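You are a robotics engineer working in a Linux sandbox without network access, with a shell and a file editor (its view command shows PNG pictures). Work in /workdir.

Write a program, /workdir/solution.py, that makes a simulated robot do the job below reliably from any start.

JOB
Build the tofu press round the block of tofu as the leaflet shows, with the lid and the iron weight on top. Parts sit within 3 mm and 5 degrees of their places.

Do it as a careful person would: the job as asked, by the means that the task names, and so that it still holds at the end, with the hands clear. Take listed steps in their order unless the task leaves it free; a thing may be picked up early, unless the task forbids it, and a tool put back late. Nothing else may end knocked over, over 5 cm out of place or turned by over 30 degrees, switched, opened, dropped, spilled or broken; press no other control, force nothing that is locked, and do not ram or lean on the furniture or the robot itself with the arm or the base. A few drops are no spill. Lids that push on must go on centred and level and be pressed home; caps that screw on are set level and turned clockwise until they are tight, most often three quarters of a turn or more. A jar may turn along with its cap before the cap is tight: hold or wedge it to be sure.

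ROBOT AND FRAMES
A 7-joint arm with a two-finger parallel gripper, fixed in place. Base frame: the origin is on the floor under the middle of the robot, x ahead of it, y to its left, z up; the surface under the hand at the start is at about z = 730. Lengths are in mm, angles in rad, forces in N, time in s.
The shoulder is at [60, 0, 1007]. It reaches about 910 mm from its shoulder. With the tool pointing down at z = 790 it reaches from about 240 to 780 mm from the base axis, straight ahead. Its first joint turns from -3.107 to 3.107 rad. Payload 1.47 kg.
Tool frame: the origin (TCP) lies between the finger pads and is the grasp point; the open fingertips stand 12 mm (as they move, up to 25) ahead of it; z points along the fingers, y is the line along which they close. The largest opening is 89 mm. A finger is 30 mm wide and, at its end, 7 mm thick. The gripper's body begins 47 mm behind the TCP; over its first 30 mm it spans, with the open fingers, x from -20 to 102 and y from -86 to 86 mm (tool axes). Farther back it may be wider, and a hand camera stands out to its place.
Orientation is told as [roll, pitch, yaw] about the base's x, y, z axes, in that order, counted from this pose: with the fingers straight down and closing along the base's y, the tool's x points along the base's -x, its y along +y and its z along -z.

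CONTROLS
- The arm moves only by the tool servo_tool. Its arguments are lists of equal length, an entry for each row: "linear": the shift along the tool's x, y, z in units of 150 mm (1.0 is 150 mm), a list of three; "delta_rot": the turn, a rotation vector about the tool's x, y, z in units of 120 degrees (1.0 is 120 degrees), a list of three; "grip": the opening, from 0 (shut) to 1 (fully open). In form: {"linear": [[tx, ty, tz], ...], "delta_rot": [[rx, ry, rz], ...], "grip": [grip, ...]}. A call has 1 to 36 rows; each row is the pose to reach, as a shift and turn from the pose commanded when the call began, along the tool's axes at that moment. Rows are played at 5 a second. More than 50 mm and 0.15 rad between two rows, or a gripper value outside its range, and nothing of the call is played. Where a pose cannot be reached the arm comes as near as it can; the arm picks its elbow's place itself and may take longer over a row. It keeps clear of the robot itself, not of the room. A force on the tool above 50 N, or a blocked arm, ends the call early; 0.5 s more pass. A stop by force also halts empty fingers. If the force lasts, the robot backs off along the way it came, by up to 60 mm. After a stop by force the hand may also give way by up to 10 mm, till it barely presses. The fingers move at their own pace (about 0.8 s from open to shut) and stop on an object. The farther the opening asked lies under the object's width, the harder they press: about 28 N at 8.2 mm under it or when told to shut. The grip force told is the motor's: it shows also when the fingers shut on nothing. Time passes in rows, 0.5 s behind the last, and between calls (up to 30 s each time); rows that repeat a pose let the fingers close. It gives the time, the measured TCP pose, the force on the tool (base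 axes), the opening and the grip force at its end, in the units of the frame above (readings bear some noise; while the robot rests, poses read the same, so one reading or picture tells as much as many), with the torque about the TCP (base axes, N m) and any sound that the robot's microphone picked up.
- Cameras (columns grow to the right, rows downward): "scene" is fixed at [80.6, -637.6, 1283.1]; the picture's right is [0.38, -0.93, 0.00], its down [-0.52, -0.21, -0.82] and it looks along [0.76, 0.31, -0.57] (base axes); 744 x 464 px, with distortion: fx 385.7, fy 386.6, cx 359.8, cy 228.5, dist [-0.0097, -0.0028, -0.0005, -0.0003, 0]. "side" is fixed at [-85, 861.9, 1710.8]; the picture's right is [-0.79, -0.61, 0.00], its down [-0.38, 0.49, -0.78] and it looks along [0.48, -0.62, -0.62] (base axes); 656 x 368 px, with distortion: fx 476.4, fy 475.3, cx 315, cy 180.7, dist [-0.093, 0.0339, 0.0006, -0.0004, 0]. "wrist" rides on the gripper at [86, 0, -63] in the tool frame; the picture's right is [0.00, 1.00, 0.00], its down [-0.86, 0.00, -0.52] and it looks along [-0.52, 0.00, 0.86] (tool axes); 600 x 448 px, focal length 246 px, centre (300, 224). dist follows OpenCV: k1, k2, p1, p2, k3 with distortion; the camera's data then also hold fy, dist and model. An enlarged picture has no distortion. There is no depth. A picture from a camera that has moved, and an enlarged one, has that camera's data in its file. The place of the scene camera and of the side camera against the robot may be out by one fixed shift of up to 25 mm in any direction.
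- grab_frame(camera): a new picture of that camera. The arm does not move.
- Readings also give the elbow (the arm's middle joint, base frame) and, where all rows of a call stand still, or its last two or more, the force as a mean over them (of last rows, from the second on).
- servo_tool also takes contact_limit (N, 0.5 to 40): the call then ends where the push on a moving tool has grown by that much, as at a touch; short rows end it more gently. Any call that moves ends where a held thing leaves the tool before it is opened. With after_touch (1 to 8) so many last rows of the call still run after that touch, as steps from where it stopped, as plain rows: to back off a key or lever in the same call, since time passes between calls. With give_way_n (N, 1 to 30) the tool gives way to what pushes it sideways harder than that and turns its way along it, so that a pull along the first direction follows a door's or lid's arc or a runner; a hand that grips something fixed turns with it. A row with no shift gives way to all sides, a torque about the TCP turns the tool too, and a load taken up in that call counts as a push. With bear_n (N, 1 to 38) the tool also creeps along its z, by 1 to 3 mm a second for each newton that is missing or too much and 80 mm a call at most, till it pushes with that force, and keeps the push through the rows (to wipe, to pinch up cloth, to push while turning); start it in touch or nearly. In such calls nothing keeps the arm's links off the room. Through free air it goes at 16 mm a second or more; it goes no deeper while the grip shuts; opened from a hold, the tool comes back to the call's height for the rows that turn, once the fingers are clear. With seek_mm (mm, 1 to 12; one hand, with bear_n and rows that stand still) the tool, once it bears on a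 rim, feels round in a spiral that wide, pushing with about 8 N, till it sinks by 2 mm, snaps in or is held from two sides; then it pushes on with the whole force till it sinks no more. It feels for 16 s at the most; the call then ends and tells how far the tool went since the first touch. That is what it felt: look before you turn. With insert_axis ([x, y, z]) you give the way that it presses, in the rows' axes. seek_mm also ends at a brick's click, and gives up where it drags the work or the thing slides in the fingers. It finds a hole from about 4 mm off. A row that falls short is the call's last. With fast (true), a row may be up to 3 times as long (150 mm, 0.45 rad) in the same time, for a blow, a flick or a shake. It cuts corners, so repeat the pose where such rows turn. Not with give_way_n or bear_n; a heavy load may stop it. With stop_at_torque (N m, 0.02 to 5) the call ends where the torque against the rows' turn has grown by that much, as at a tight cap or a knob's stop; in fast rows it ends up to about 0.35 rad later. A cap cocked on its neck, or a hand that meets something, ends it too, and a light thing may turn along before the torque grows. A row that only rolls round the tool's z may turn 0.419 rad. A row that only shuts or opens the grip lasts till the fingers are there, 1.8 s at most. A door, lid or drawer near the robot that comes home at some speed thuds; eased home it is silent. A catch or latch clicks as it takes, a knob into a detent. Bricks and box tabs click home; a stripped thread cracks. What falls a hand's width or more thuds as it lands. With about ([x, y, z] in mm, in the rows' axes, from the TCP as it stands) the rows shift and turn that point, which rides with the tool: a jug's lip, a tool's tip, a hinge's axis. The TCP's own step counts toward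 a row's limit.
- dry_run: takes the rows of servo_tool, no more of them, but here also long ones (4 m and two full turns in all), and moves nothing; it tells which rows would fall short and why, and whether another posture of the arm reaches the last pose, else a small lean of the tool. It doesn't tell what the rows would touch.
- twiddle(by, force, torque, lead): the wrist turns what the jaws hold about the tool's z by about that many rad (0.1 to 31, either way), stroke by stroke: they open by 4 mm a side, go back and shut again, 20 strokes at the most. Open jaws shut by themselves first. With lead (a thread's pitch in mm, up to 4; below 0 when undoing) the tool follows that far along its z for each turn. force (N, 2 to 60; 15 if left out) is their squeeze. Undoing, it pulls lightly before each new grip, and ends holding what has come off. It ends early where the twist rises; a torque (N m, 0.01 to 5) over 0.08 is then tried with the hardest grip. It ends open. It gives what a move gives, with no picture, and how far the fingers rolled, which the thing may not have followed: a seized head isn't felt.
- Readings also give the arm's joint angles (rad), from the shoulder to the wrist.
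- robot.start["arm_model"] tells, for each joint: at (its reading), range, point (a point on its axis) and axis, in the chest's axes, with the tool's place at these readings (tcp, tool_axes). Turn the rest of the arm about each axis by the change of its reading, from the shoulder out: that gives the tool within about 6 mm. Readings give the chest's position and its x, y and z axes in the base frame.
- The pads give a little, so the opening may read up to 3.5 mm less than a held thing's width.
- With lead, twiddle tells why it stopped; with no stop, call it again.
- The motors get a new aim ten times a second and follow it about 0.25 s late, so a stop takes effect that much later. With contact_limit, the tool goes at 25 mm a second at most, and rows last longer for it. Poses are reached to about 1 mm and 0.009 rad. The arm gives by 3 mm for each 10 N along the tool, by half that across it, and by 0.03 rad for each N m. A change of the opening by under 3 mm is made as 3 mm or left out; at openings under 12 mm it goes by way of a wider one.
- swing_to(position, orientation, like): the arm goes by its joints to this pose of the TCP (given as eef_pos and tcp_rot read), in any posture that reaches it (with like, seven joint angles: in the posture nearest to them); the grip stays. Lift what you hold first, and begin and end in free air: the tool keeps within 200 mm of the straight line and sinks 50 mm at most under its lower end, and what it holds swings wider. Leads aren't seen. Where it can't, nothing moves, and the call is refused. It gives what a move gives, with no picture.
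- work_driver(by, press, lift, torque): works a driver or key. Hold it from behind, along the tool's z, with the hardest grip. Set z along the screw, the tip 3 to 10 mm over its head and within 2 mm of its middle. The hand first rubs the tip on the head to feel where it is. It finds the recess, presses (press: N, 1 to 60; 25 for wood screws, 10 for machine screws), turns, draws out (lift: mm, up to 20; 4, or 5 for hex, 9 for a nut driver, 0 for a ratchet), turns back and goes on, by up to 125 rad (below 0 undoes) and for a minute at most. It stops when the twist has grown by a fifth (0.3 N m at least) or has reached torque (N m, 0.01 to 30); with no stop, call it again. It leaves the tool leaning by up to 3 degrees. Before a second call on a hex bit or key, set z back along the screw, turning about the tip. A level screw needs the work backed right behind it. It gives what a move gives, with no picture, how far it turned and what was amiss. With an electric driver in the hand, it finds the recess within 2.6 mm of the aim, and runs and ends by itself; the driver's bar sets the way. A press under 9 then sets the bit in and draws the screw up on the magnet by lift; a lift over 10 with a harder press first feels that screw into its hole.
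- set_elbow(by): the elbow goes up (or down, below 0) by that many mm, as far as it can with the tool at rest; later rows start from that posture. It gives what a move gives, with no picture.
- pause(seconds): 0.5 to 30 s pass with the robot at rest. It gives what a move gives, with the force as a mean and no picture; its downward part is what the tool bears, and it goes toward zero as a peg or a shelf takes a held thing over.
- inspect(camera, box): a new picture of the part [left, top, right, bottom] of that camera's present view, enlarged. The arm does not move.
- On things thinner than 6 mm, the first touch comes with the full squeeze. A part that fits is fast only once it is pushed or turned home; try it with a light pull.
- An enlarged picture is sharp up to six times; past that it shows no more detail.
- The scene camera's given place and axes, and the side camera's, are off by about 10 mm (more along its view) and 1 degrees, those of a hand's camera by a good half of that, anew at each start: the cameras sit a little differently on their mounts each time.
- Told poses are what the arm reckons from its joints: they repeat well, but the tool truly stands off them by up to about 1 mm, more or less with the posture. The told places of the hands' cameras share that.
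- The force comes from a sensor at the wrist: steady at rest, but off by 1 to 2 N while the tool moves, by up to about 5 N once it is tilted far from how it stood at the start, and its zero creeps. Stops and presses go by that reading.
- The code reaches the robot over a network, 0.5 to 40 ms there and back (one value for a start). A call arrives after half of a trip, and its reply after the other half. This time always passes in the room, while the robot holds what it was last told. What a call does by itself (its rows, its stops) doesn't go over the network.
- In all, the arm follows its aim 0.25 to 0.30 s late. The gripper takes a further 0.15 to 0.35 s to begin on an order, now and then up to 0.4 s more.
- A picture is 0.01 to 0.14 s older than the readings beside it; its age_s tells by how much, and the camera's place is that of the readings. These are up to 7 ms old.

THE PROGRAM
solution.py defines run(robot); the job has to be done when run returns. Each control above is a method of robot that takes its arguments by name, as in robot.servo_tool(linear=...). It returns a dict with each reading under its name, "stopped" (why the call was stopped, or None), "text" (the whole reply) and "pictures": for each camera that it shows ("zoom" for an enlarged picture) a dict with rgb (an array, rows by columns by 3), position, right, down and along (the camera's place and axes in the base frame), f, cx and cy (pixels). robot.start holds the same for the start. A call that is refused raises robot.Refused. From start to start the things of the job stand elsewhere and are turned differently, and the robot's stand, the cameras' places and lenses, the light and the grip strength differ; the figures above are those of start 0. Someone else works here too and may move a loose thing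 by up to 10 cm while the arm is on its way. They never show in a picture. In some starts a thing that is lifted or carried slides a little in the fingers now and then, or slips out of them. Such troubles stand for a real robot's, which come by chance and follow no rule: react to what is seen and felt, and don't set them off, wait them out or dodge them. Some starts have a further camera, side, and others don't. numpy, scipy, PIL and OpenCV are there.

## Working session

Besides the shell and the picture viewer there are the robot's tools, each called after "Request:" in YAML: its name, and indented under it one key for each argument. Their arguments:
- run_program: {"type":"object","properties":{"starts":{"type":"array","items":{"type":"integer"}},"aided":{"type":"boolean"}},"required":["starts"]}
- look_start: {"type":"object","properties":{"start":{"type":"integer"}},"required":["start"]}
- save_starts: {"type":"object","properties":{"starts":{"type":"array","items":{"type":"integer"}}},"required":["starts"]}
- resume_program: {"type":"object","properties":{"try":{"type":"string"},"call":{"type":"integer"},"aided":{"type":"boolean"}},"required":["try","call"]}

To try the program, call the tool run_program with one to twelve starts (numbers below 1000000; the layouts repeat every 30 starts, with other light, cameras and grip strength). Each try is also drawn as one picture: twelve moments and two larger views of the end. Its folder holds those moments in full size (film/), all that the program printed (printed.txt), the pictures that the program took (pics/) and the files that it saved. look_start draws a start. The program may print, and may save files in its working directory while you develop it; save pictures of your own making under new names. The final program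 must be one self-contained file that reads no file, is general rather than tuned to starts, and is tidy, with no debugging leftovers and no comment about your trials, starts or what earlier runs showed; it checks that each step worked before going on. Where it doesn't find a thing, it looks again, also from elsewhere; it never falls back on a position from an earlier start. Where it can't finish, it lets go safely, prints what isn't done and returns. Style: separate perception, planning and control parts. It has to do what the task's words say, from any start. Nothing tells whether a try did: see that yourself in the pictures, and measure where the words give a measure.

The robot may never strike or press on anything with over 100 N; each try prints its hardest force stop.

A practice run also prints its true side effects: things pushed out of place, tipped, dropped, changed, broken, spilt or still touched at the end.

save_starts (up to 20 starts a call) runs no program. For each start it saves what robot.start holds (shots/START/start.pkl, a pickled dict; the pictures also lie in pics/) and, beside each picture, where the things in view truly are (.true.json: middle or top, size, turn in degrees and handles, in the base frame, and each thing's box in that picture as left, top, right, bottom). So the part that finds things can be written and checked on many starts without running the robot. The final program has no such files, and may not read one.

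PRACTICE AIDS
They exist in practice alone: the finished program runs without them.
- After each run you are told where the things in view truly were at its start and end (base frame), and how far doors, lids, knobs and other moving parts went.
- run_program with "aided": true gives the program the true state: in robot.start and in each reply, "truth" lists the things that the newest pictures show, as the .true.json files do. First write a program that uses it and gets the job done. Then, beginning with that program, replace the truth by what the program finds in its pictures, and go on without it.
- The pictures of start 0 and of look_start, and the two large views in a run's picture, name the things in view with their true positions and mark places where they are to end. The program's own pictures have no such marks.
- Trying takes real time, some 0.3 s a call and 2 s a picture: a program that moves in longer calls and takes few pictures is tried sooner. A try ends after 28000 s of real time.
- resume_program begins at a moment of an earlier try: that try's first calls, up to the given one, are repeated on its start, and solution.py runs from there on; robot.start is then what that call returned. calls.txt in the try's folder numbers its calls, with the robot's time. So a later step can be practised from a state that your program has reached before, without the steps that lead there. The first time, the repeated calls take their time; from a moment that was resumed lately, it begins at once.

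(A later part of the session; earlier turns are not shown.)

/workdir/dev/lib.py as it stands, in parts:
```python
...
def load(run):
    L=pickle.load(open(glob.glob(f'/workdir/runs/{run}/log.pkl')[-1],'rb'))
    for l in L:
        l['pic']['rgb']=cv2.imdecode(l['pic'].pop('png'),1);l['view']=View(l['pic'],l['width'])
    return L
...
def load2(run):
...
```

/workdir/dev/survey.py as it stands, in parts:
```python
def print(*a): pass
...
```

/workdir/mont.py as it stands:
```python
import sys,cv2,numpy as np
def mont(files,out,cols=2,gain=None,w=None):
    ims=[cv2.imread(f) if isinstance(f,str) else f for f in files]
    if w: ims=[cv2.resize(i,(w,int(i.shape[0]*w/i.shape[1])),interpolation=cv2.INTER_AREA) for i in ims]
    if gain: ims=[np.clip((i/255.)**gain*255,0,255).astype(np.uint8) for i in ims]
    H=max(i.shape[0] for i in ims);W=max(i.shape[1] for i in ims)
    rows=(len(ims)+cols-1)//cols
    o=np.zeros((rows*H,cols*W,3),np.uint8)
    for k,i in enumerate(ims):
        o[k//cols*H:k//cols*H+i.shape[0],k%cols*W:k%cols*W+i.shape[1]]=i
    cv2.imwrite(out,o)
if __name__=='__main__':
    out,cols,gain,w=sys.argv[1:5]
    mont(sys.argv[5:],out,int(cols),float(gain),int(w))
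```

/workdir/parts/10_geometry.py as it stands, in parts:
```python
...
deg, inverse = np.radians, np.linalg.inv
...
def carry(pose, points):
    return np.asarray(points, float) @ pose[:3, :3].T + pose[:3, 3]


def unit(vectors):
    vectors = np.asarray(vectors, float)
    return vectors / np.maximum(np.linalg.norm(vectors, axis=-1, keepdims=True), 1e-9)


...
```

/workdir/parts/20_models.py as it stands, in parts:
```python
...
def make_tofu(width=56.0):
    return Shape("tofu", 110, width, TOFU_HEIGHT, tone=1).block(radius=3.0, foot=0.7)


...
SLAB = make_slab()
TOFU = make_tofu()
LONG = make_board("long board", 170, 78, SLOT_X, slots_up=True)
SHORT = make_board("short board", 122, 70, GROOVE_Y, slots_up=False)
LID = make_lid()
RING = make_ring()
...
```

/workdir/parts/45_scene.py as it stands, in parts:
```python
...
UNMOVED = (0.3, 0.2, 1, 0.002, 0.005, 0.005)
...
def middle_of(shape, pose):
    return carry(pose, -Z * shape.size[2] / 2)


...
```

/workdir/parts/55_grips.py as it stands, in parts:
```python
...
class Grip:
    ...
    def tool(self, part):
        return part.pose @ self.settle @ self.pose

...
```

```bash
cd /workdir && cat cl; ./cl 039_start38 200 262 f | cut -c1-190
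```

```text
#!/bin/bash
# cl RUN FROM TO [fits]
python3 - "$@" <<'P'
import sys,re
run,a,b=sys.argv[1],int(sys.argv[2]),int(sys.argv[3]);fits=len(sys.argv)>4;n=0
for l in open(f'/workdir/runs/{run}/log.txt'):
    l=l.rstrip();m=re.match(r'\s+#(\d+) ',l)
    if m:n=int(m[1])
    if a<=n<=b:
        if l.startswith('  fit') and not fits: continue
        l=re.sub(r'stopped in row (\d+): the force on the tool changed.*got',r'TOUCH\1',l);l=re.sub(r"\{.contact_limit.: ([0-9.]*)\}",r'cl\1',l)
        l=l.replace(' servo rows ',' r').replace('; the commanded pose is now the measured one','');l=re.sub(r' err .*','',l);l=re.sub(r' +',' ',l)
        print(l[:200])
P
 #201 r5 t311.7 pos [520.1 318.8 864.3] F [-0.8 0.2 0.2] w 36.0 gf 0.0 
 fit160 track short board sc 0.50 n 111 [517.80 323.24 818.44] yaw -88.35 tilt 8.08 d (-4.19 -1.92 12.91 | 1.66 7.92 1.04) true [521.0, 319.0, 773.0] -89.0 top 808.0
 fit161 track short board sc 0.81 n 81 [519.54 318.56 805.92] yaw -89.41 tilt 0.05 d (0.51 -0.21 0.39 | -0.05 0.03 0.10) true [521.0, 319.0, 773.0] -89.0 top 808.0
 #204 r12 cl3.0 t316.0 pos [519.7 318.4 814.8] F [-0.4 0.3 0.4] w 36.0 gf 0.1 
 #205 r2 t317.6 pos [519.6 318.6 814.9] F [-0.7 0.3 0.3] w 8.7 gf 28.2 
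 #206 r10 t320.2 pos [519.8 318.5 927. ] F [-0.8 0.2 -0.2] w 8.7 gf 27.6 
 TRUTH short mould board [520.0, 319.0, 885.0] -90.0 tilt 0
 fit162 track_held short board sc 0.80 n 76 [518.58 318.58 912.07] yaw -89.59 tilt 0.63 d (-0.12 -0.44 0.54 | -0.10 0.38 -0.10) true [520.0, 319.0, 885.0] -90.0 top 920.0
> insert short board
 #209 r12 t324.6 pos [732.8 136.4 939.2] F [-0.6 0.4 0.2] w 8.7 gf 28.1 
 TRUTH short mould board [733.0, 136.0, 897.0] -78.0 tilt 0
 fit163 track_press press sc 0.75 n 350 [670.94 120.58 753.44] yaw 12.03 tilt 0.04 d (0.14 -1.91 -2.04 | -0.02 0.00 -0.07) true [671.0, 121.0, 743.0] -168.0 top 756.0
 fit164 track_press slab sc 0.66 n 15 [671.24 121.28 753.45] yaw 11.96 tilt 0.04 d (0.44 0.62 0.01 | 0.00 -0.00 -0.07) true [671.0, 121.0, 743.0] -168.0 top 756.0
 #212 r8 cl3.0 t328.1 pos [733.8 134.2 911.6] F [-0.7 0.4 0.2] w 8.7 gf 27.3 
 TRUTH short mould board [734.0, 134.0, 870.0] -78.0 tilt 0
 fit165 track_held short board sc 0.69 n 79 [732.87 133.84 896.64] yaw -77.82 tilt 0.40 d (0.10 -0.39 0.08 | -0.04 0.21 -0.04) true [734.0, 134.0, 870.0] -78.0 top 905.0
 fit177 track_press press sc 0.76 n 327 [671.41 121.19 753.53] yaw 11.95 tilt 0.04 d (0.15 -0.13 0.08 | 0.02 0.00 -0.01) true [671.0, 121.0, 743.0] -168.0 top 756.0
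 fit178 track_press slab sc 0.53 n 26 [671.41 121.38 753.49] yaw 12.02 tilt 0.04 d (0.04 0.19 -0.03 | -0.00 0.00 0.07) true [671.0, 121.0, 743.0] -168.0 top 756.0
 #216 r10 cl3.0 t332.3 pos [733.7 134.4 873.3] F [-0.2 0.4 0. ] w 8.7 gf 28.1 
 TRUTH short mould board [734.0, 134.0, 831.0] -78.0 tilt 1
 fit179 track_held short board sc 0.71 n 70 [732.71 134.04 857.80] yaw -77.87 tilt 0.35 d (-0.16 -0.39 -0.19 | 0.06 -0.23 -0.08) true [734.0, 134.0, 831.0] -78.0 top 867.0
 fit191 track_press press sc 0.77 n 304 [671.40 121.06 753.72] yaw 11.91 tilt 0.13 d (-0.03 -0.12 0.19 | 0.12 0.01 -0.04) true [671.0, 121.0, 743.0] -168.0 top 756.0
 fit192 track_press slab sc 0.55 n 30 [671.29 121.34 753.69] yaw 11.98 tilt 0.13 d (-0.05 0.30 -0.03 | -0.00 0.00 0.07) true [671.0, 121.0, 743.0] -168.0 top 756.0
> seat short board
 #220 r36 cl2.0 t336.1 pos [733.7 134.7 866.1] F [-0.6 0.4 0.3] w 8.7 gf 27.8 TOUCH8 
 #221 r24 {'bear_n': 2.5} t341.5 pos [733.8 134.1 847.4] F [-0.6 0.3 -0.2] w 8.7 gf 28.3 
 #222 r22 cl10.0 t346.5 pos [733.8 133.6 833.4] F [-2.2 -0.4 4.2] w 8.7 gf 28.2 
 TRUTH short mould board [734.0, 134.0, 791.0] -78.0 tilt 0
 fit193 track_held short board sc 0.88 n 59 [733.22 133.06 818.03] yaw -77.84 tilt 0.18 d (0.12 -0.27 -0.22 | 0.03 -0.15 -0.07) true [734.0, 134.0, 791.0] -78.0 top 827.0
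 fit194 track_press press sc 0.73 n 186 [671.33 121.25 754.30] yaw 11.58 tilt 0.61 d (-0.03 0.20 0.58 | 0.49 -0.12 -0.33) true [671.0, 121.0, 743.0] -168.0 top 756.0
 fit195 track_press slab sc 0.72 n 27 [670.82 121.87 754.15] yaw 11.62 tilt 0.61 d (-0.37 0.71 -0.16 | -0.00 0.00 0.04) true [671.0, 121.0, 743.0] -168.0 top 756.0
 HOME seat short board True (0.86 0.85 0.21 | -0.22 -0.73 0.54)
 #226 r2 t348.9 pos [733.8 133.9 833.6] F [-0.8 0.6 1. ] w 8.7 gf 28.1 
 #227 r2 t350.3 pos [734. 134. 832.7] F [-0.4 0.2 0.4] w 20.8 gf 0.1 
 #228 r9 cl8.0 t352.7 pos [734. 134.7 863.4] F [-0.2 0.3 -0.2] w 20.8 gf 0.0 
 #229 r4 t354.1 pos [734. 134.7 907.6] F [-0.4 0.1 -0.1] w 20.8 gf 0.1 
> check short board
 fit196 track_press press sc 0.77 n 397 [670.92 122.45 754.09] yaw 11.81 tilt 0.49 d (0.21 0.54 -0.06 | -0.13 0.02 0.19) true [671.0, 121.0, 743.0] -168.0 top 756.0
 fit197 track_press slab sc 0.88 n 34 [670.95 122.82 754.08] yaw 12.02 tilt 0.49 d (0.11 0.36 -0.01 | -0.00 0.00 0.21) true [671.0, 121.0, 743.0] -168.0 top 756.0
 fit198 track_seated short board sc 0.79 n 60 [733.04 133.82 824.12] yaw -77.92 tilt 0.18 d (-0.34 -0.03 -0.31 | -0.01 0.03 -0.07) true [734.0, 134.0, 791.0] -78.0 top 826.0
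 HOME adopt short board True (-1.94 -0.46 0.00 | 0.21 0.58 0.06)
SNAP 231
 #232 r27 t361.5 pos [666.2 183.8 899.6] F [-0.5 0.3 0.5] w 20.8 gf 0.1 
 #233 r4 t362.9 pos [657.4 191.1 898.9] F [-0.2 0.2 0.4] w 20.8 gf 0.1 
 fit199 track_press press sc 0.70 n 457 [671.28 124.37 753.81] yaw 12.07 tilt 0.15 d (0.64 1.44 -0.29 | -0.42 0.19 0.05) true [671.0, 121.0, 743.0] -168.0 top 756.0
 fit200 track_press slab sc 0.39 n 6 [671.10 124.33 753.78] yaw 12.08 tilt 0.15 d (-0.19 0.00 -0.03 | -0.00 0.00 0.00) true [671.0, 121.0, 743.0] -168.0 top 756.0
 fit201 tofu_miss tofu sc 0.99 n 76 [671.00 122.47 802.32] yaw -167.91 tilt 0.12 d (0.98 -0.05 0.35 | 0.00 -0.01 0.21) true [672.0, 121.0, 780.0] 12.0 top 804.0
 TOFU [-0.41 -1.88 0. ] [1. 0.]
> nudge_tofu short board
 #236 r17 t368.3 pos [671.7 123. 876.3] F [-0.5 0.2 -0.2] w 0.0 gf 22.3 
 #237 r11 cl3.0 t371.1 pos [671.8 123. 830.6] F [-0.5 0.4 0.6] w 0.0 gf 22.4 
 #238 r16 cl2.0 t373.2 pos [672. 122.9 828.4] F [-0.6 0.3 0.3] w 0.0 gf 23.0 TOUCH8 
 #239 r17 {'bear_n': 3.5} t377.2 pos [672.3 126.5 823.6] F [ 0.1 -1.4 3.2] w 0.0 gf 22.2 
 #240 r5 t378.8 pos [672.1 127.2 872.5] F [-0.6 0.1 0. ] w 0.0 gf 22.5 
 #241 r1 t379.6 pos [672.3 127.1 880.1] F [-0.3 0.1 0.2] w 0.0 gf 22.5 
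 #242 r17 t383.6 pos [656.4 193.3 898.9] F [-0.7 0. 0.2] w 0.0 gf 22.5 
 fit202 track_press press sc 0.63 n 443 [671.28 124.33 753.76] yaw 12.03 tilt 0.07 d (-0.01 -0.04 -0.05 | -0.02 -0.09 -0.04) true [671.0, 121.0, 743.0] -168.0 top 756.0
 fit203 track_press slab sc 0.26 n 7 [671.03 124.27 753.72] yaw 12.04 tilt 0.07 d (-0.26 -0.01 -0.04 | -0.00 0.00 0.01) true [671.0, 121.0, 743.0] -168.0 top 756.0
 fit204 tofu_miss tofu sc 0.98 n 76 [671.70 124.52 802.28] yaw -168.03 tilt 0.04 d (-1.20 -1.89 0.52 | 0.00 -0.05 -0.09) true [673.0, 123.0, 780.0] 12.0 top 804.0
 TOFU [0.37 0.22 0. ] [2. 2.]
> take lid insert w18.0 grasp (0.00 0.00 45.00 | 0.00 0.00 105.00)(0.00 0.00 0.00 | 0.00 0.00 0.00) spare 163 [473.47 143.01 740.29] yaw 34.25 tilt 0.04
 #245 r9 t387.8 pos [473.7 142.6 905.8] F [-0.4 0. 0.1] w 50.5 gf 0.1 
 fit205 track lid sc 0.88 n 94 [473.23 142.87 740.26] yaw 34.33 tilt 0.08 d (-0.28 0.03 -0.03 | 0.04 0.02 0.08) true [475.0, 142.0, 765.0] 34.0 top 800.0
 fit206 track lid sc 0.89 n 94 [473.23 142.87 740.24] yaw 34.32 tilt 0.05 d (-0.28 0.03 -0.05 | 0.04 0.03 0.07) true [475.0, 142.0, 765.0] 34.0 top 800.0
 #248 r5 t390.7 pos [474.1 142.9 835.9] F [-0.2 0.5 0.2] w 50.5 gf 0.1 
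 fit207 track lid sc 0.92 n 93 [473.06 143.18 740.04] yaw 34.35 tilt 0.16 d (0.03 0.34 -0.20 | 0.07 0.09 0.03) true [475.0, 142.0, 765.0] 34.0 top 800.0
 fit208 track lid sc 0.92 n 93 [473.06 143.17 740.06] yaw 34.33 tilt 0.07 d (0.03 0.33 -0.18 | 0.04 0.06 0.01) true [475.0, 142.0, 765.0] 34.0 top 800.0
 #251 r13 cl3.0 t395.2 pos [473.3 142.9 785.3] F [-0.4 0.2 0.4] w 50.5 gf 0.1 
 #252 r2 t396.8 pos [473.3 142.9 785.4] F [-0.6 0.1 0.4] w 17.7 gf 28.1 
 #253 r10 t399.4 pos [474.1 143.2 905.2] F [-0.4 0.2 -0.1] w 17.7 gf 28.1 
 TRUTH pressing lid [475.0, 142.0, 884.0] 34.0 tilt 0
 fit209 track_held lid sc 0.86 n 67 [473.93 143.17 889.33] yaw 139.38 tilt 0.26 d (-0.34 -0.28 -0.13 | 0.05 -0.20 -0.06) true [475.0, 142.0, 884.0] 34.0 top 919.0
 fit210 track_held lid sc 0.86 n 67 [473.72 143.20 889.31] yaw 139.39 tilt 0.05 d (-0.17 -0.17 -0.14 | -0.01 0.04 -0.06) true [475.0, 142.0, 884.0] 34.0 top 919.0
> insert lid
 #256 r10 t403.4 pos [671.4 125. 943.3] F [-0.5 0. -0.2] w 17.7 gf 27.8 
 TRUTH pressing lid [672.0, 123.0, 923.0] 12.0 tilt 0
 fit211 track_press press sc 0.71 n 290 [670.92 123.96 753.46] yaw 12.32 tilt 0.07 d (-0.43 -0.28 -0.30 | -0.10 0.00 0.28) true [672.0, 123.0, 923.0] 12.0 top 958.0
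 fit212 track_press slab sc 0.88 n 25 [671.13 122.53 753.44] yaw 12.15 tilt 0.07 d (-0.10 -1.44 -0.02 | 0.00 0.00 -0.17) true [671.0, 121.0, 743.0] -168.0 top 756.0
 #259 r8 cl3.0 t406.9 pos [672. 123.7 918.9] F [-0.4 0.2 0. ] w 17.7 gf 28.2 
 TRUTH pressing lid [673.0, 122.0, 899.0] 12.0 tilt 0
 fit213 track_held lid sc 0.80 n 67 [671.71 123.68 903.85] yaw 117.78 tilt 0.35 d (-0.11 -0.24 0.01 | 0.08 -0.18 0.06) true [673.0, 122.0, 899.0] 12.0 top 934.0
 fit214 track_held lid sc 0.80 n 67 [671.55 123.68 903.87] yaw 117.73 tilt 0.18 d (-0.04 -0.11 0.02 | -0.01 -0.04 0.02) true [673.0, 122.0, 899.0] 12.0 top 934.0
 fit215 track_press press sc 0.71 n 302 [671.14 122.62 753.48] yaw 12.10 tilt 0.01 d (0.03 0.09 0.04 | 0.06 -0.06 -0.05) true [673.0, 122.0, 899.0] 12.0 top 934.0
 fit216 track_press slab sc 0.82 n 25 [671.07 122.63 753.47] yaw 12.11 tilt 0.01 d (-0.07 0.02 -0.01 | -0.00 0.00 0.01) true [671.0, 121.0, 743.0] -168.0 top 756.0
```

```bash
cd /workdir && PYTHONPATH=$PYTHONPATH:/workdir python3 dev/sf.py 039_start38 199 199r 196 201; cat dev/sf.py; cat parts/30_fit.py
```

```text
exec(open('/workdir/dev/lib.py').read())
P,F=load2(sys.argv[1]);ims=[]
for a in sys.argv[2:]:
    if a[0]=='p': ims.append(draw(P[int(a[1:])]['view'],None,[]));continue
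    f=F[int(a.rstrip('r'))]
    for v in f['V'][:6]: ims.append(draw(v,f['mount'],[] if a[-1]=='r' else [(f['shape'],f['pose'])],f['blockers']))
mont(ims,'pics/sf.png',2 if len(ims)<5 else 3)

# =============================================================================
# Perception: fitting part models to the edges in hand camera pictures
# =============================================================================

NOMINAL_MOUNT = rigid(rotation(Z * deg(90)) @ rotation(X * deg(-31.13)), (86.2, 0.0, -62.5))
FIXED = 1e-5


class View:
    """A picture of the hand camera with the tool pose that it was taken from."""

    def __init__(self, picture, opening):
        axes = np.array([picture[k] for k in ("right", "down", "along")]).T
        told = rigid(Rotation.from_matrix(axes).as_matrix(), picture["position"])
        self.tool = told @ inverse(NOMINAL_MOUNT)
        self.opening = opening
        self.f = picture["f"]
        self.centre = np.array([picture["cx"], picture["cy"]]) - 0.5
        self.rgb = np.asarray(picture["rgb"])
        self.size = np.array(self.rgb.shape[1::-1])
        self.blurs = {}
        self.load = []

    def covers(self, grow):
        """The boxes of the fingers, and of what they carry in a view of other things."""
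        return finger_boxes(self.tool, self.opening, grow) + self.load

    def blurred(self, sigma):
        if sigma not in self.blurs:
            self.blurs[sigma] = cv2.GaussianBlur(self.rgb.astype(np.float32), (0, 0), sigma)
        return self.blurs[sigma]

    def project(self, mount, points):
        """Pixels and depths of points of the base frame."""
        local = carry(inverse(self.tool @ mount), points)
        depth = np.maximum(local[..., 2], 1e-3)
        return local[..., :2] / depth[..., None] * self.f + self.centre, depth

    def inside(self, pixels, margin=2):
        return np.all((pixels >= margin) & (pixels <= self.size - 1 - margin), axis=-1)

    def colours(self, pixels, sigma):
        grid = np.clip(pixels, -10, 5000).astype(np.float32)
        return cv2.remap(self.blurred(sigma), grid[..., 0], grid[..., 1], cv2.INTER_LINEAR,
                         borderMode=cv2.BORDER_REPLICATE)


def hidden(points, eye, boxes):
    """Which points lie behind one of the boxes, as seen from the eye."""
    result = np.zeros(len(points), bool)
    for pose, half in boxes:
        local = (points - pose[:3, 3]) @ pose[:3, :3]
        ray = (eye - pose[:3, 3]) @ pose[:3, :3] - local
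        ray[np.abs(ray) < 1e-9] = 1e-9
        a, b = (-half - local) / ray, (half - local) / ray
        enter, leave = np.minimum(a, b).max(1), np.maximum(a, b).min(1)
        result |= (enter < leave) & (leave > 0) & (enter < 1)
    return result


class Edges:
    """The samples of a shape that show in a view, and the picture's edges near each."""

    STEPS = 14
    CHOICES = 3

    def __init__(self, view, mount, shape, pose, blockers):
        self.view = view
        eye = (view.tool @ mount)[:3, 3]
        point, tangent, first, second, bright = (shape.samples[:, i:i + 3] for i in range(0, 15, 3))
        radius, as_outline, as_crease, tone = shape.samples[:, 15:].T
        sight = unit(carry(inverse(pose), eye) - point)
        shows_first, shows_second = dots(first, sight) > 0.07, dots(second, sight) > 0.07
        outline = shows_first != shows_second
        weight = outline * as_outline + (shows_first & shows_second) * as_crease
        across = unit(np.cross(tangent, sight))
        across *= np.where(dots(across, first + second) < 0, -1, 1)[:, None]
        point = point + across * radius[:, None]
        bright = bright - across * (tone * (outline & ~bright.any(1)))[:, None]

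        world = carry(pose, point)
        pixels, depth = view.project(mount, world)
        keep = (weight > 0) & (depth > 20) & view.inside(pixels, 4) & (np.abs(dots(tangent, sight)) < 0.97)
        boxes = shape.boxes(pose, -1.3) + view.covers(2.0) + list(blockers)
        keep[keep] = ~hidden(world[keep], eye, boxes)

        self.points, self.weight, self.pixels = point[keep], weight[keep], pixels[keep]
        self.scale = depth[keep] / view.f
        along = unit(view.project(mount, carry(pose, (point + 0.1 * tangent)[keep]))[0] - self.pixels)
        self.along, self.normal = along, along[:, ::-1] * (1, -1)
        lit = view.project(mount, carry(pose, (point + 0.1 * bright)[keep]))[0] - self.pixels
        self.polarity = np.sign(dots(lit, self.normal)) * bright[keep].any(1)

    def __len__(self):
        return len(self.points)

    def search(self, reach):
        """Finds the strongest picture edges within reach (mm) across each sample."""
        span = np.maximum(reach / self.scale, 4.0)
        pace = span / self.STEPS
        sigma = min((0.8, 1.3, 2.0, 3.0), key=lambda s: abs(s - np.median(pace)))
        ticks = np.arange(-self.STEPS - 1, self.STEPS + 2)
        line = self.pixels[:, None] + self.normal[:, None] * (pace[:, None] * ticks)[..., None]
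        side = self.along[:, None] * 2.0 * sigma
        profile = sum(self.view.colours(line + side * k, sigma) for k in (-1, 0, 1)) / 3
        slope = np.gradient(profile, axis=1) * (2.5 * np.hypot(sigma, 0.7) / pace)[:, None, None]
        contrast = np.linalg.norm(slope, axis=2) / (np.linalg.norm(profile, axis=2).mean(1, keepdims=True) + 25)
        wrong_way = slope[..., 0] * self.polarity[:, None] < 0
        contrast = np.where(wrong_way, 0.15 * contrast, contrast)
        before, here, after = contrast[:, :-2], contrast[:, 1:-1], contrast[:, 2:]
        peak = (here > before) & (here >= after) & self.view.inside(line[:, 1:-1])
        nudge = 0.5 * (before - after) / np.minimum(before - 2 * here + after, -1e-9)
        best = np.argsort(-here * peak, axis=1)[:, :self.CHOICES]
        strength = np.take_along_axis(here * peak, best, 1)
        self.offsets = np.take_along_axis(ticks[1:-1] + np.clip(nudge, -1, 1), best, 1) * pace[:, None]
        self.trust = strength ** 2 / (strength ** 2 + 0.06 ** 2) * np.sqrt(strength / (strength[:, :1] + 1e-9))

    def misses(self, mount, pose, tolerance):
        """For each sample, the distance (mm) to its likeliest edge and how well that fits."""
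        moved = dots(self.view.project(mount, carry(pose, self.points))[0] - self.pixels, self.normal)
        miss = (self.offsets - moved[:, None]) * self.scale[:, None]
        spread = np.maximum(tolerance, 0.8 * self.scale)[:, None]
        support = self.trust / (1 + (miss / spread) ** 2) ** 2
        best = np.argmax(support, axis=1)[:, None]
        return np.take_along_axis(miss, best, 1)[:, 0], np.take_along_axis(support, best, 1)[:, 0]

    def jacobian(self, mount, pose):
        """How the samples move across their edges (mm) with the part's and the mount's twist."""
        relative = inverse(self.view.tool @ mount) @ pose
        local = carry(relative, self.points)
        push = np.c_[self.normal, -dots(self.normal, local[:, :2]) / local[:, 2]]
        own = push @ relative[:3, :3]
        return np.c_[own, np.cross(self.points, own), -push, -np.cross(local, push)]


class Fit:
    """A fitted pose.

    Its score is the share of the visible edges that were found, or less if those
    that fix it lengthways or sideways are missing.
    """

    def __init__(self, pose, mount, score, seen):
        self.pose, self.mount, self.score, self.seen = pose, mount, score, seen


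def fit_shape(shape, guess, views, mount, freedom, blockers=(), reaches=(6, 3, 1.5, 1.5),
              mount_freedom=(FIXED,) * 6, anchor=None):
    """Refines a pose, and the camera mount if that is free, until model and pictures agree.

    Freedoms are the standard deviations of the twists about the anchor (or the guess).
    """
    stiffness = 1 / np.r_[freedom, mount_freedom] ** 2
    anchor = guess if anchor is None else anchor
    pose, first_mount, found = guess, mount, []
    for reach in reaches:
        found = [e for e in (Edges(v, mount, shape, pose, blockers) for v in views) if len(e) >= 6]
        if not found:
            return Fit(guess, first_mount, 0.0, 0.0)
        for edges in found:
            edges.search(reach)
        for tolerance in (0.7 * reach, 0.45 * reach, 0.3 * reach):
            strain = np.r_[untwist(inverse(anchor) @ pose), untwist(inverse(first_mount) @ mount)]
            normal, pull = np.diag(stiffness), -stiffness * strain
            for edges in found:
                miss, support = edges.misses(mount, pose, tolerance)
                noise = 0.2 ** 2 + (0.4 * edges.scale) ** 2 + (0.15 * tolerance) ** 2
                jacobian = edges.jacobian(mount, pose)
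                weighted = jacobian.T * (0.25 * edges.weight * support / noise)
                normal += weighted @ jacobian
                pull += weighted @ miss
            step = np.linalg.solve(normal, pull)
            pose, mount = pose @ twist(step[:6]), mount @ twist(step[6:])
    weights = np.vstack([e.weight[:, None] * np.c_[np.ones(len(e)), e.jacobian(mount, pose)[:, :2] ** 2] for e in found])
    shares = np.concatenate([e.misses(mount, pose, 1.2)[1] for e in found]) @ weights / (weights.sum(0) + 1e-9)
    return Fit(pose, mount, min(shares[0], 0.15 + shares[1:].min()), weights[:, 0].sum())


def hand_eye(views, sightings, guess):
    """The mount and the slab's level pose that explain where the slab seemed to be in each view.

    Returns them with the remaining error in mm.
    """
    marks = np.array([(x, y, 0) for x in (-80, 80) for y in (-40, 40)])
    seen = [view.project(NOMINAL_MOUNT, carry(pose, marks))[0] for view, pose in zip(views, sightings)]
    spread = np.array([6, 6, 6, 0.008, 0.008, 0.008, 20, 20, 0.5, 0.1])

    def errors(x):
        mount, points = NOMINAL_MOUNT @ twist(x[:6]), carry(guess @ level(*x[6:]), marks)
        shown = [view.project(mount, points) for view in views]
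        return np.ravel([(p - q) * depth[:, None] / v.f for (p, depth), q, v in zip(shown, seen, views)])

    x = optimize.least_squares(lambda x: np.r_[errors(x) / 0.4, x / spread], np.zeros(10), x_scale="jac").x
    return NOMINAL_MOUNT @ twist(x[:6]), guess @ level(*x[6:]), errors(x).std()
```

View /workdir/pics/sf.png

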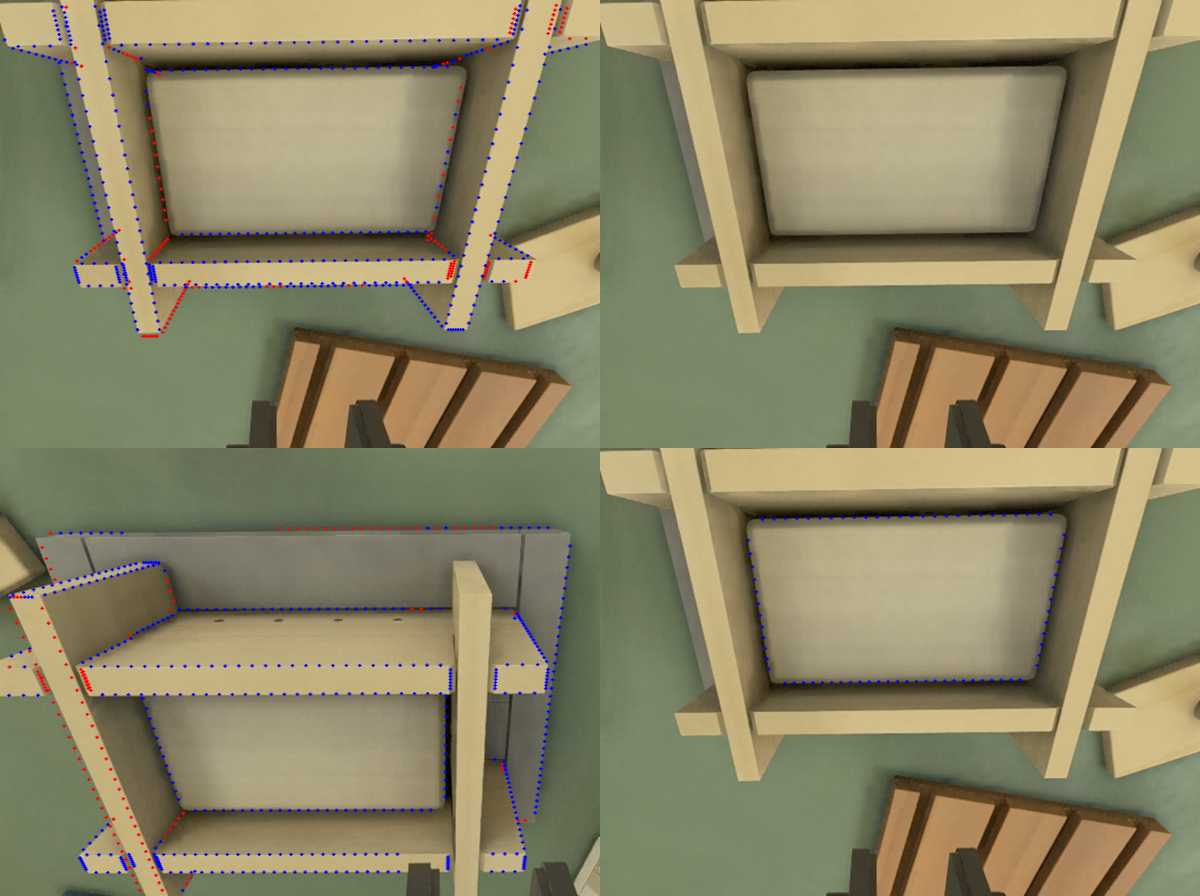

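```bash
cd /workdir && ./cl 039_start40 344 400 f | grep -v "track lid\|track ring" | sed -E 's/ d \(.*\)//; s/TRUTH pressing/T/' | cut -c1-150; sed -n 1,30p parts/20_models.py
```

```text
 #346 r8 cl3.0 t551.0 pos [542.1 58.7 921.5] F [ 0. 0.1 -0.2] w 17.7 gf 27.8 
 T lid [543.0, 58.0, 891.0] 100.0 tilt 1
 fit411 track_held lid sc 0.61 n 78 [535.63 58.19 897.96] yaw 177.77 tilt 2.59 true [543.0, 58.0, 891.0] 100.0 top 927.0
 fit413 track_held lid sc 0.78 n 78 [542.68 57.74 897.30] yaw 177.65 tilt 0.68 true [543.0, 58.0, 891.0] 100.0 top 927.0
 fit423 track_held lid sc 0.33 n 73 [542.50 58.24 906.60] yaw 178.39 tilt 0.41 true [543.0, 58.0, 891.0] 100.0 top 927.0
 fit424 track_press press sc 0.68 n 322 [541.39 57.77 754.68] yaw 100.48 tilt 0.09 true [543.0, 58.0, 891.0] 100.0 top 927.0
 fit425 track_press slab sc 0.78 n 32 [541.46 57.84 754.74] yaw 100.49 tilt 0.09 true [540.0, 57.0, 743.0] 101.0 top 756.0
 #350 r4 cl3.0 t554.0 pos [541.7 58.5 931.1] F [-0.4 -0.2 -0.3] w 17.7 gf 27.5 
 T lid [543.0, 58.0, 901.0] 101.0 tilt 0
 fit426 track_held lid sc 0.80 n 78 [541.84 57.83 915.36] yaw 179.02 tilt 0.31 true [543.0, 58.0, 901.0] 101.0 top 936.0
 fit427 track_held lid sc 0.77 n 76 [542.19 58.16 915.54] yaw 179.27 tilt 0.29 true [543.0, 58.0, 901.0] 101.0 top 936.0
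 fit428 track_press press sc 0.68 n 317 [541.44 57.89 754.83] yaw 100.42 tilt 0.14 true [543.0, 58.0, 901.0] 101.0 top 936.0
 fit429 track_press slab sc 0.80 n 32 [541.44 58.02 754.89] yaw 100.41 tilt 0.14 true [540.0, 57.0, 743.0] 101.0 top 756.0
 #354 r8 cl3.0 t557.5 pos [541.6 58.7 900.6] F [-0.2 -0.1 -0.3] w 17.7 gf 27.7 
 T lid [542.0, 58.0, 870.0] 101.0 tilt 0
 fit430 track_held lid sc 0.83 n 78 [541.99 58.11 885.50] yaw 179.10 tilt 0.43 true [542.0, 58.0, 870.0] 101.0 top 906.0
 fit431 track_held lid sc 0.82 n 75 [542.14 58.45 885.62] yaw 179.32 tilt 0.21 true [542.0, 58.0, 870.0] 101.0 top 906.0
 fit432 track_press press sc 0.69 n 343 [541.28 58.16 754.64] yaw 100.50 tilt 0.09 true [542.0, 58.0, 870.0] 101.0 top 906.0
 fit433 track_press slab sc 0.79 n 32 [541.33 58.11 754.69] yaw 100.48 tilt 0.09 true [540.0, 57.0, 743.0] 101.0 top 756.0
> seat lid
 #358 r36 cl2.0 t562.4 pos [541.5 58.2 891.2] F [-0.1 -0.6 0.7] w 17.7 gf 28.0 TOUCH15 
 #359 r24 {'bear_n': 2.5} t567.8 pos [541.5 58. 891.1] F [-0.7 -0.1 3. ] w 17.7 gf 28.3 
 #360 r24 {'bear_n': 2.5} t573.1 pos [541.3 58.2 873.7] F [-0.3 -0.3 0.2] w 17.7 gf 27.7 
 HOME seat lid False (-0.19 -0.29 2.89 | 0.13 -0.20 0.06)
 T lid [542.0, 57.0, 843.0] 101.0 tilt 0
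 fit434 track_held lid sc 0.91 n 58 [541.38 57.46 858.20] yaw 179.43 tilt 0.41 true [542.0, 57.0, 843.0] 101.0 top 878.0
 fit435 track_held lid sc 0.88 n 56 [541.86 57.83 858.39] yaw 179.39 tilt 0.17 true [542.0, 57.0, 843.0] 101.0 top 878.0
 fit436 track_press press sc 0.66 n 395 [541.34 58.32 754.34] yaw 100.35 tilt 0.45 true [542.0, 57.0, 843.0] 101.0 top 878.0
 fit437 track_press slab sc 0.74 n 31 [541.26 57.98 754.44] yaw 100.33 tilt 0.45 true [540.0, 57.0, 743.0] 101.0 top 756.0
 HOME seat lid False (-0.11 0.11 3.13 | -0.35 -0.13 0.24)
 #364 r4 t576.0 pos [541.7 58.5 915.5] F [-0.5 -0.1 -0.5] w 17.7 gf 27.5 
 T lid [542.0, 58.0, 885.0] 101.0 tilt 0
 fit438 track_held lid sc 0.81 n 76 [542.80 57.42 900.70] yaw 179.39 tilt 0.24 true [542.0, 58.0, 885.0] 101.0 top 920.0
 fit439 track_held lid sc 0.76 n 76 [542.13 58.22 899.66] yaw 179.34 tilt 0.11 true [542.0, 58.0, 885.0] 101.0 top 920.0
 #367 r4 t578.6 pos [541.6 58.5 956. ] F [-0.4 -0.3 -0.2] w 17.7 gf 28.2 
 T lid [542.0, 58.0, 925.0] 100.0 tilt 0
 fit440 track_press press sc 0.68 n 320 [542.00 58.06 755.29] yaw 100.50 tilt 0.38 true [542.0, 58.0, 925.0] 100.0 top 960.0
 fit441 track_press slab sc 0.87 n 32 [541.89 58.08 755.23] yaw 100.50 tilt 0.38 true [540.0, 57.0, 743.0] 101.0 top 756.0
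 #370 r7 cl3.0 t582.0 pos [542.3 58.6 931. ] F [ 0. -0.5 -0.2] w 17.7 gf 27.7 
 fit442 track_held lid sc 0.79 n 78 [542.09 57.62 915.62] yaw 178.84 tilt 0.24 true [543.0, 58.0, 901.0] 100.0 top 936.0
 fit443 track_held lid sc 0.77 n 76 [542.45 57.92 915.80] yaw 179.08 tilt 0.18 true [543.0, 58.0, 901.0] 100.0 top 936.0
 fit444 track_press press sc 0.65 n 317 [541.68 57.94 755.17] yaw 100.33 tilt 0.41 true [543.0, 58.0, 901.0] 100.0 top 936.0
 fit445 track_press slab sc 0.79 n 31 [541.55 58.06 755.21] yaw 100.35 tilt 0.41 true [540.0, 57.0, 743.0] 101.0 top 756.0
 #374 r8 cl3.0 t585.5 pos [541.8 58.4 901.4] F [-0.1 -0.2 -0.1] w 17.7 gf 27.5 
 fit446 track_held lid sc 0.82 n 78 [542.48 58.01 886.34] yaw 178.87 tilt 0.22 true [543.0, 58.0, 871.0] 100.0 top 906.0
 fit447 track_held lid sc 0.81 n 75 [542.58 58.33 886.46] yaw 179.10 tilt 0.11 true [543.0, 58.0, 871.0] 100.0 top 906.0
 fit448 track_press press sc 0.68 n 349 [541.74 58.50 755.01] yaw 100.20 tilt 0.38 true [543.0, 58.0, 871.0] 100.0 top 906.0
 fit449 track_press slab sc 0.76 n 31 [541.60 58.34 755.08] yaw 100.27 tilt 0.38 true [540.0, 57.0, 743.0] 101.0 top 756.0
> seat lid
 #378 r36 cl2.0 t594.7 pos [541.2 59. 870.9] F [-0.2 -0.5 0.1] w 17.7 gf 28.0 
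 HOME seat lid True (0.38 0.39 -0.24 | -0.31 0.16 -0.01)
 #379 r2 t595.7 pos [541.2 58.9 871. ] F [-0.2 -0.5 0. ] w 17.7 gf 28.4 
 #380 r2 t597.3 pos [541.2 58.9 871. ] F [-0.3 -0.5 0.5] w 29.6 gf 0.1 
 #381 r8 cl8.0 t599.4 pos [541.3 58.9 901.6] F [-0.2 -0.2 -0.1] w 29.6 gf 0.2 
 #382 r4 t600.8 pos [541.4 59. 946.7] F [-0.2 0.2 0.3] w 29.6 gf 0.1 
> check lid
 fit450 track_press press sc 0.74 n 458 [541.65 58.09 754.94] yaw 100.40 tilt 0.25 true [542.0, 58.0, 839.0] 100.0 top 874.0
 fit451 track_press slab sc 0.81 n 34 [541.76 58.11 754.90] yaw 100.42 tilt 0.25 true [540.0, 57.0, 743.0] 101.0 top 756.0
 fit452 track_seated lid sc 0.87 n 82 [541.33 58.46 812.34] yaw 100.40 tilt 0.20 true [542.0, 58.0, 839.0] 100.0 top 874.0
 HOME adopt lid True (0.46 0.59 -2.57 | -0.17 -0.17 -0.03)
SNAP 384
> take ring weight insert w56.0 grasp (0.00 0.00 -1.42 | 0.00 0.00 165.00)(0.00 0.00 0.00 | 0.00 0.00 0.00) spare 17 [349.32 -46.84 755.32] yaw 4.00 t
 #385 r10 t614.2 pos [348.3 -46.4 873.8] F [ 0. -0.4 0.3] w 88.7 gf 0.0 
 #388 r5 t617.1 pos [346.7 -48.6 805.8] F [-0.4 -0.2 0.2] w 88.7 gf 0.1 
 #391 r12 cl3.0 t621.4 pos [346.7 -47.9 756.5] F [ 0. -0.4 0.4] w 88.7 gf 0.1 
 #392 r2 t623.5 pos [346.9 -48.3 755.4] F [-0.3 -0.3 0.1] w 54.5 gf 27.2 
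 #393 r11 t626.2 pos [346.5 -48.8 876.4] F [-0.1 -0.4 -4.6] w 54.5 gf 27.6 
 TRUTH iron ring weight [348.0, -49.0, 866.0] 89.0 tilt 0
 fit457 track_held ring weight sc 0.87 n 52 [346.72 -49.23 864.55] yaw 166.75 tilt 0.48 true [348.0, -49.0, 866.0] 89.0 top 881.0
> insert ring weight
 #396 r10 t630.3 pos [542. 57.8 935.5] F [-0.1 -0.8 -4.1] w 54.5 gf 27.8 
 TRUTH iron ring weight [543.0, 58.0, 925.0] 113.0 tilt 0
 fit458 track_press press sc 0.70 n 561 [541.34 57.95 754.46] yaw 100.52 tilt 0.33 true [542.0, 58.0, 839.0] 100.0 top 874.0
 fit459 track_press slab sc 0.72 n 37 [541.38 57.96 754.54] yaw 100.55 tilt 0.33 true [540.0, 57.0, 743.0] 101.0 top 756.0
 #399 r8 cl3.0 t633.8 pos [541.1 58.7 910.4] F [-0.2 -0.5 -4. ] w 54.5 gf 27.1 
 TRUTH iron ring weight [543.0, 58.0, 900.0] 113.0 tilt 0
 fit460 track_held ring weight sc 0.82 n 52 [542.15 58.50 898.21] yaw -169.70 tilt 0.25 true [543.0, 58.0, 900.0] 113.0 top 915.0
 fit461 track_press press sc 0.68 n 481 [541.43 58.31 754.46] yaw 100.54 tilt 0.30 true [542.0, 58.0, 839.0] 100.0 top 874.0
 fit462 track_press slab sc 0.69 n 38 [541.65 58.36 754.52] yaw 100.48 tilt 0.30 true [540.0, 57.0, 743.0] 101.0 top 756.0

# =============================================================================
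# Part models: the edges that a camera can see, and the solids that hide them
# =============================================================================

FULL_OPENING = 88.8
THICKNESS = 9.0
GROOVE_Y, GROOVE_DEPTH = 36.5, 8.0
SLOT_X, SLOT_WIDTH, SLOT_DEPTH = 62.5, 9.8, 35.0
SLAB_HEIGHT, TOFU_HEIGHT, LID_THICKNESS, RING_HEIGHT = 26.0, 48.0, 12.0, 30.0
PEG_RADIUS, PEG_HEIGHT, RING_RADIUS = 9.0, 58.0, 28.0
RACK_FLOOR = 8.0
NONE = np.zeros(3)
LEAFLET_UP = np.array([0, np.sin(deg(28)), np.cos(deg(28))])


class Shape:
    """A rigid part. Its origin is the middle of its top face, x is its long way.

    Each edge sample has a place, a tangent, the normals of the two faces that
    meet there, the direction of its brighter side, a rounding radius, a weight
    for when it is an outline and for when both faces show, and a tone: whether
    the part is brighter (1) or darker (-1) than what lies behind it.
    """

    def __init__(self, name, length, width, height, tone=0):
        self.name = name
        self.size = np.array([length, width, height], float)
        self.tone = tone
        self.samples = np.zeros((0, 19))
```

```bash
cd /workdir && ls runs/039_start40; cat > dev/fin.py <<'E'
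import pickle,sys,glob,numpy as np,os
# fin.py GLOB... : final true offsets in the slab's frame
np.set_printoptions(precision=1,suppress=True,linewidth=200)
for g in sys.argv[1:]:
  for d in sorted(glob.glob(f'/workdir/runs/{g}/log.pkl')):
    D=pickle.load(open(d,'rb'));T={}
    for p in D['pics'][-3:]:
        G={}
        for t in p['truth'] or []: G.setdefault(t['name'],[]).append(t)
        for k,v in G.items():
            if len(v)>=len(T.get(k,[])): T[k]=v
    if 'grooved stone slab' not in T: continue
    s=T['grooved stone slab'][0];a=np.radians(s['yaw']);R=np.array([[np.cos(a),np.sin(a)],[-np.sin(a),np.cos(a)]])
    o=lambda t:R@(np.array(t['centre'][:2])-s['centre'][:2])
    out=[]
    for k in ('firm tofu block','long mould board','short mould board','pressing lid','iron ring weight'):
        for t in T.get(k,[]):
            v=o(t)
            if 'long' in k: v[1]-=36.5*np.sign(v[1])
            if 'short' in k: v[0]-=62.5*np.sign(v[0])
            out.append('%s %4.1f,%4.1f%s'%(k.split()[0][0].upper() if 'mould' in k else k.split()[1][:2],*v,'!' if np.hypot(*v)>2.2 else ' '))
    print('%-12s'%d.split('/')[-2],' '.join(out))
E
python3 dev/fin.py '03[6-9]*'
```

```text
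calls.txt
film
film.png
log.pkl
log.txt
pics
printed.txt
snaps.pkl
solution.py
036_start1   to -0.6, 1.9  L  0.6, 0.5  L -0.9, 0.5  S -1.1, 1.4  S -0.2,-0.8  li -0.3, 1.0  ri -0.3, 1.0 
036_start12  to -0.9,-1.1  L  0.2,-0.3  L -0.2, 0.3  S -0.2, 0.5  S  1.1, 0.6  li  1.0, 0.1  ri  1.0, 0.1 
036_start13  to  0.0, 0.0  L -0.9,-0.4  L -0.3,-0.4  S -0.3, 0.2  S  0.1,-1.2  li  0.0, 0.0  ri -1.0, 0.2 
036_start14  to  2.6,-1.5! L  1.0, 0.2  L  1.3,-0.3  S  1.5,-1.2  S  2.0,-0.8  li  0.9,-0.5  ri  1.7,-1.0 
036_start2   to  1.8, 0.9  L  0.6,-0.3  L  0.7,-0.2  S  1.5, 0.0  S  1.7, 0.4  li  1.8, 0.9  ri  1.8, 0.9 
036_start3   to -1.0,-0.1  L -0.4,-0.3  L -1.6, 0.0  S -1.0, 0.3  S -1.0,-0.5  li -1.0,-0.1  ri -1.0,-0.1 
037_start14  to  0.0, 0.0  L  1.0, 0.2  L  1.3,-0.3  S  1.5,-1.2  S  1.6, 0.5  li  1.4, 0.4  ri  1.7,-1.0 
037_start15  to  0.0, 0.0  L  0.5,-0.7  L -0.2,-0.7  S  0.6,-0.1  S  0.3,-0.4  li  0.9,-0.5  ri  0.9,-0.5 
037_start16  to  1.2, 0.7  L  1.2, 0.1  L  0.9, 0.4  S  1.5, 0.5  S  1.6,-0.3  li  1.0,-0.2  ri  2.2, 0.5!
037_start17  to  1.0,-0.2  L  0.6,-0.2  L  1.3,-0.2  S  1.3,-1.1  S  1.5,-0.4  li  1.0,-0.2  ri  2.0,-0.3 
037_start19  to  0.0, 0.0  L  0.5, 0.3  L -0.4, 1.1  S  0.3, 1.8  S -0.1, 1.0  li  0.1, 1.4  ri  0.1, 2.8!
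037_start7   to  0.0, 0.0  L -0.0, 0.6  L  1.2, 0.1  S  0.6, 0.8  S  0.7,-0.0  li  0.0, 0.0  ri  0.0, 0.0 
038_start0   to -0.4, 0.9  L -0.3, 0.3  L -0.1, 0.7  S -0.3, 0.3  S -0.1, 0.6  li -0.4, 0.9  ri  0.0, 0.0 
038_start19  to  0.0, 0.0  L  0.5, 0.3  L  0.2, 0.4  S  0.2, 0.4  S  0.5, 0.2  li  0.7, 0.7  ri  0.0, 0.0 
038_start4   to 81.0,-190.0! L -238.0,16.5! L -250.0,-5.5! S -151.5,-117.0! S -161.5,-74.0! li -26.0,162.0! ri 391.0,157.0!
038_start9   to  0.0, 0.0  L -0.7, 0.5  L -0.3, 0.5  S -0.5, 0.2  S -0.4, 0.8  li  0.0, 0.0  ri  0.0, 0.0 
039_start30  to  0.0, 0.0  L -0.3, 0.3  L -0.1, 0.7  S  0.2, 1.7  S -0.1, 0.6  li  0.0, 0.0  ri  0.0, 0.0 
039_start35  to  0.0, 0.0  L  0.5,-0.7  L -0.1,-0.7  S  0.2, 0.2  S  0.1,-1.5  li  0.0, 0.0  ri  0.0, 0.0 
039_start36  to  0.0, 0.0  L -0.3,-0.5  L  0.3,-0.5  S  0.5,-0.2  S -0.5, 0.2  li  0.0, 0.0  ri  0.0, 0.0 
039_start38  to -2.4,-1.5! L -1.4, 1.0  L -1.3, 0.6  S -1.1, 0.2  S -1.8, 0.4  li -1.2,-0.8  ri -2.0, 0.4 
039_start4   to  0.0, 0.0  L  0.0, 0.5  L -1.0, 0.5  S -0.5, 1.0  S -0.5,-0.0  li  0.0, 0.0  ri  0.0, 0.0 
039_start40  to  0.8,-1.2  L -0.2,-1.2  L  1.0,-0.0  S  0.5,-1.0  S  0.3,-0.1  li  0.4,-3.1! ri  0.4,-3.1!
039_start41  to  0.0, 0.0  L  0.9,-0.2  L  0.5, 0.6  S -0.1,-0.7  S  1.0, 0.2  li -0.5,-0.9  ri -0.5,-0.9 
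039_start48  to  0.0, 0.0  L -1.3,-0.2  L -0.6,-0.2  S -0.5,-0.2  S -0.3,-0.9  li  0.2,-1.0  ri  0.0, 0.0 
```

```bash
cd /workdir && cat > dev/t27.py <<'E'
exec(open('/workdir/dev/lib.py').read())
# bias of the perceived held part and slab in the last line-up, in tool axes
S={s.name:s for s in (SLAB,TOFU,LONG,SHORT,LID,RING)}
names={'tofu':'firm tofu block','long board':'long mould board','short board':'short mould board','lid':'pressing lid','ring weight':'iron ring weight'}
rows=[]
for d in sorted(glob.glob('/workdir/runs/03[6-9]*/log.pkl')):
    run=d.split('/')[-2];P,F=load2(run)
    slabs=[t for p in P for t in p['truth'] or [] if 'slab' in t['name']]
    last=None
    for i,f in enumerate(F):
        if f['who']=='track_held':
            if last is None or last['views']!=f['views'] or f['score']>last['score']+.02 or (f['freedom']==UNMOVED and f['score']>last['score']-.15): last=f
        if f['who']=='alone' and last is not None and f['views'][0]==last['views'][0]+1:
            sh=S[last['name']];v=last['V'][0]
            if sh is TOFU: sh2=make_tofu(v.opening)
            else: sh2=sh
            pose=last['pose']@last['solids'][0][0]@inverse(sh2.solids[0][0])
            t=[t for t in P[last['views'][0]]['truth'] if t['name']==names[sh.name]]
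            if not t: continue
            mid=carry(pose,Z*23) if sh is LID else middle_of(sh,pose)
            t=min(t,key=lambda t:np.linalg.norm(t['centre']-mid))
            slab=f['pose'] if f['score']>.6 else F[i-1]['pose']
            ts=slabs[-1]
            ax=np.array([unit(v.tool[:3,0]*(1,1,0)),unit(v.tool[:3,1]*(1,1,0)),Z])
            e1=mid-t['centre'];e2=slab[:3,3]-Z*13-ts['centre'];e3=F[i-1]['pose'][:3,3]-Z*13-ts['centre']
            if np.abs(e1).max()<6: rows.append((run,sh.name,mid[2],ax@e1,ax@e2,ax@e3,e1,e2,np.degrees(np.arccos(-v.tool[2,2]))))
    del P,F
pickle.dump(rows,open('/workdir/dev/bias.pkl','wb'))
for n in names:
    R=[r for r in rows if r[1]==n and r[8]<12]
    a,b,c=(np.array([r[k] for r in R]) for k in (3,4,5))
    print(n,len(R),'\n  part',a.mean(0),a.std(0),'slab',b.mean(0),b.std(0),'\n  rel',(a-b).mean(0),(a-b).std(0),' rel press',(a-c).mean(0),(a-c).std(0))
    a,b=(np.array([r[k] for r in R]) for k in (6,7));print('  world rel',(a-b).mean(0),(a-b).std(0))
E
PYTHONPATH=$PYTHONPATH:/workdir python3 dev/t27.py
```

```text
tofu 48 
  part [-0.43  -0.154 -1.61 ] [0.644 0.771 0.603] slab [-0.376 -0.096 -0.882] [0.602 0.821 0.579] 
  rel [-0.053 -0.058 -0.729] [0.42  0.427 0.337]  rel press [-0.051 -0.057 -0.74 ] [0.42  0.429 0.33 ]
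  world rel [-0.006  0.02  -0.729] [0.469 0.38  0.337]
long board 98 
  part [-0.061 -0.122 -1.304] [1.045 0.77  0.913] slab [-0.372 -0.146 -0.793] [0.643 0.762 0.583] 
  rel [ 0.311  0.024 -0.511] [0.829 0.523 0.684]  rel press [ 0.29  -0.012 -0.428] [0.824 0.527 0.711]
  world rel [ 0.091  0.285 -0.511] [0.579 0.796 0.684]
short board 93 
  part [-0.269  0.025 -1.885] [0.883 0.745 0.68 ] slab [-0.069 -0.072 -1.044] [0.865 0.581 0.69 ] 
  rel [-0.2    0.097 -0.84 ] [0.761 0.644 0.626]  rel press [-0.176  0.15  -0.76 ] [0.784 0.681 0.614]
  world rel [-0.023 -0.095 -0.84 ] [0.825 0.595 0.626]
lid 38 
  part [-0.378 -0.09  -1.938] [0.757 0.671 0.74 ] slab [ 0.034 -0.353 -0.659] [0.972 0.754 0.719] 
  rel [-0.412  0.263 -1.279] [0.931 0.531 0.651]  rel press [-0.398  0.301 -1.288] [0.943 0.613 0.678]
  world rel [-0.439 -0.224 -1.279] [0.965 0.463 0.651]
ring weight 36 
  part [-0.52  -0.001 -1.829] [0.738 0.774 0.715] slab [-0.021 -0.219 -0.894] [0.955 0.689 0.722] 
  rel [-0.499  0.218 -0.935] [0.896 0.621 0.665]  rel press [-0.495  0.218 -0.838] [0.915 0.623 0.651]
  world rel [-0.456 -0.201 -0.935] [0.996 0.495 0.665]
```

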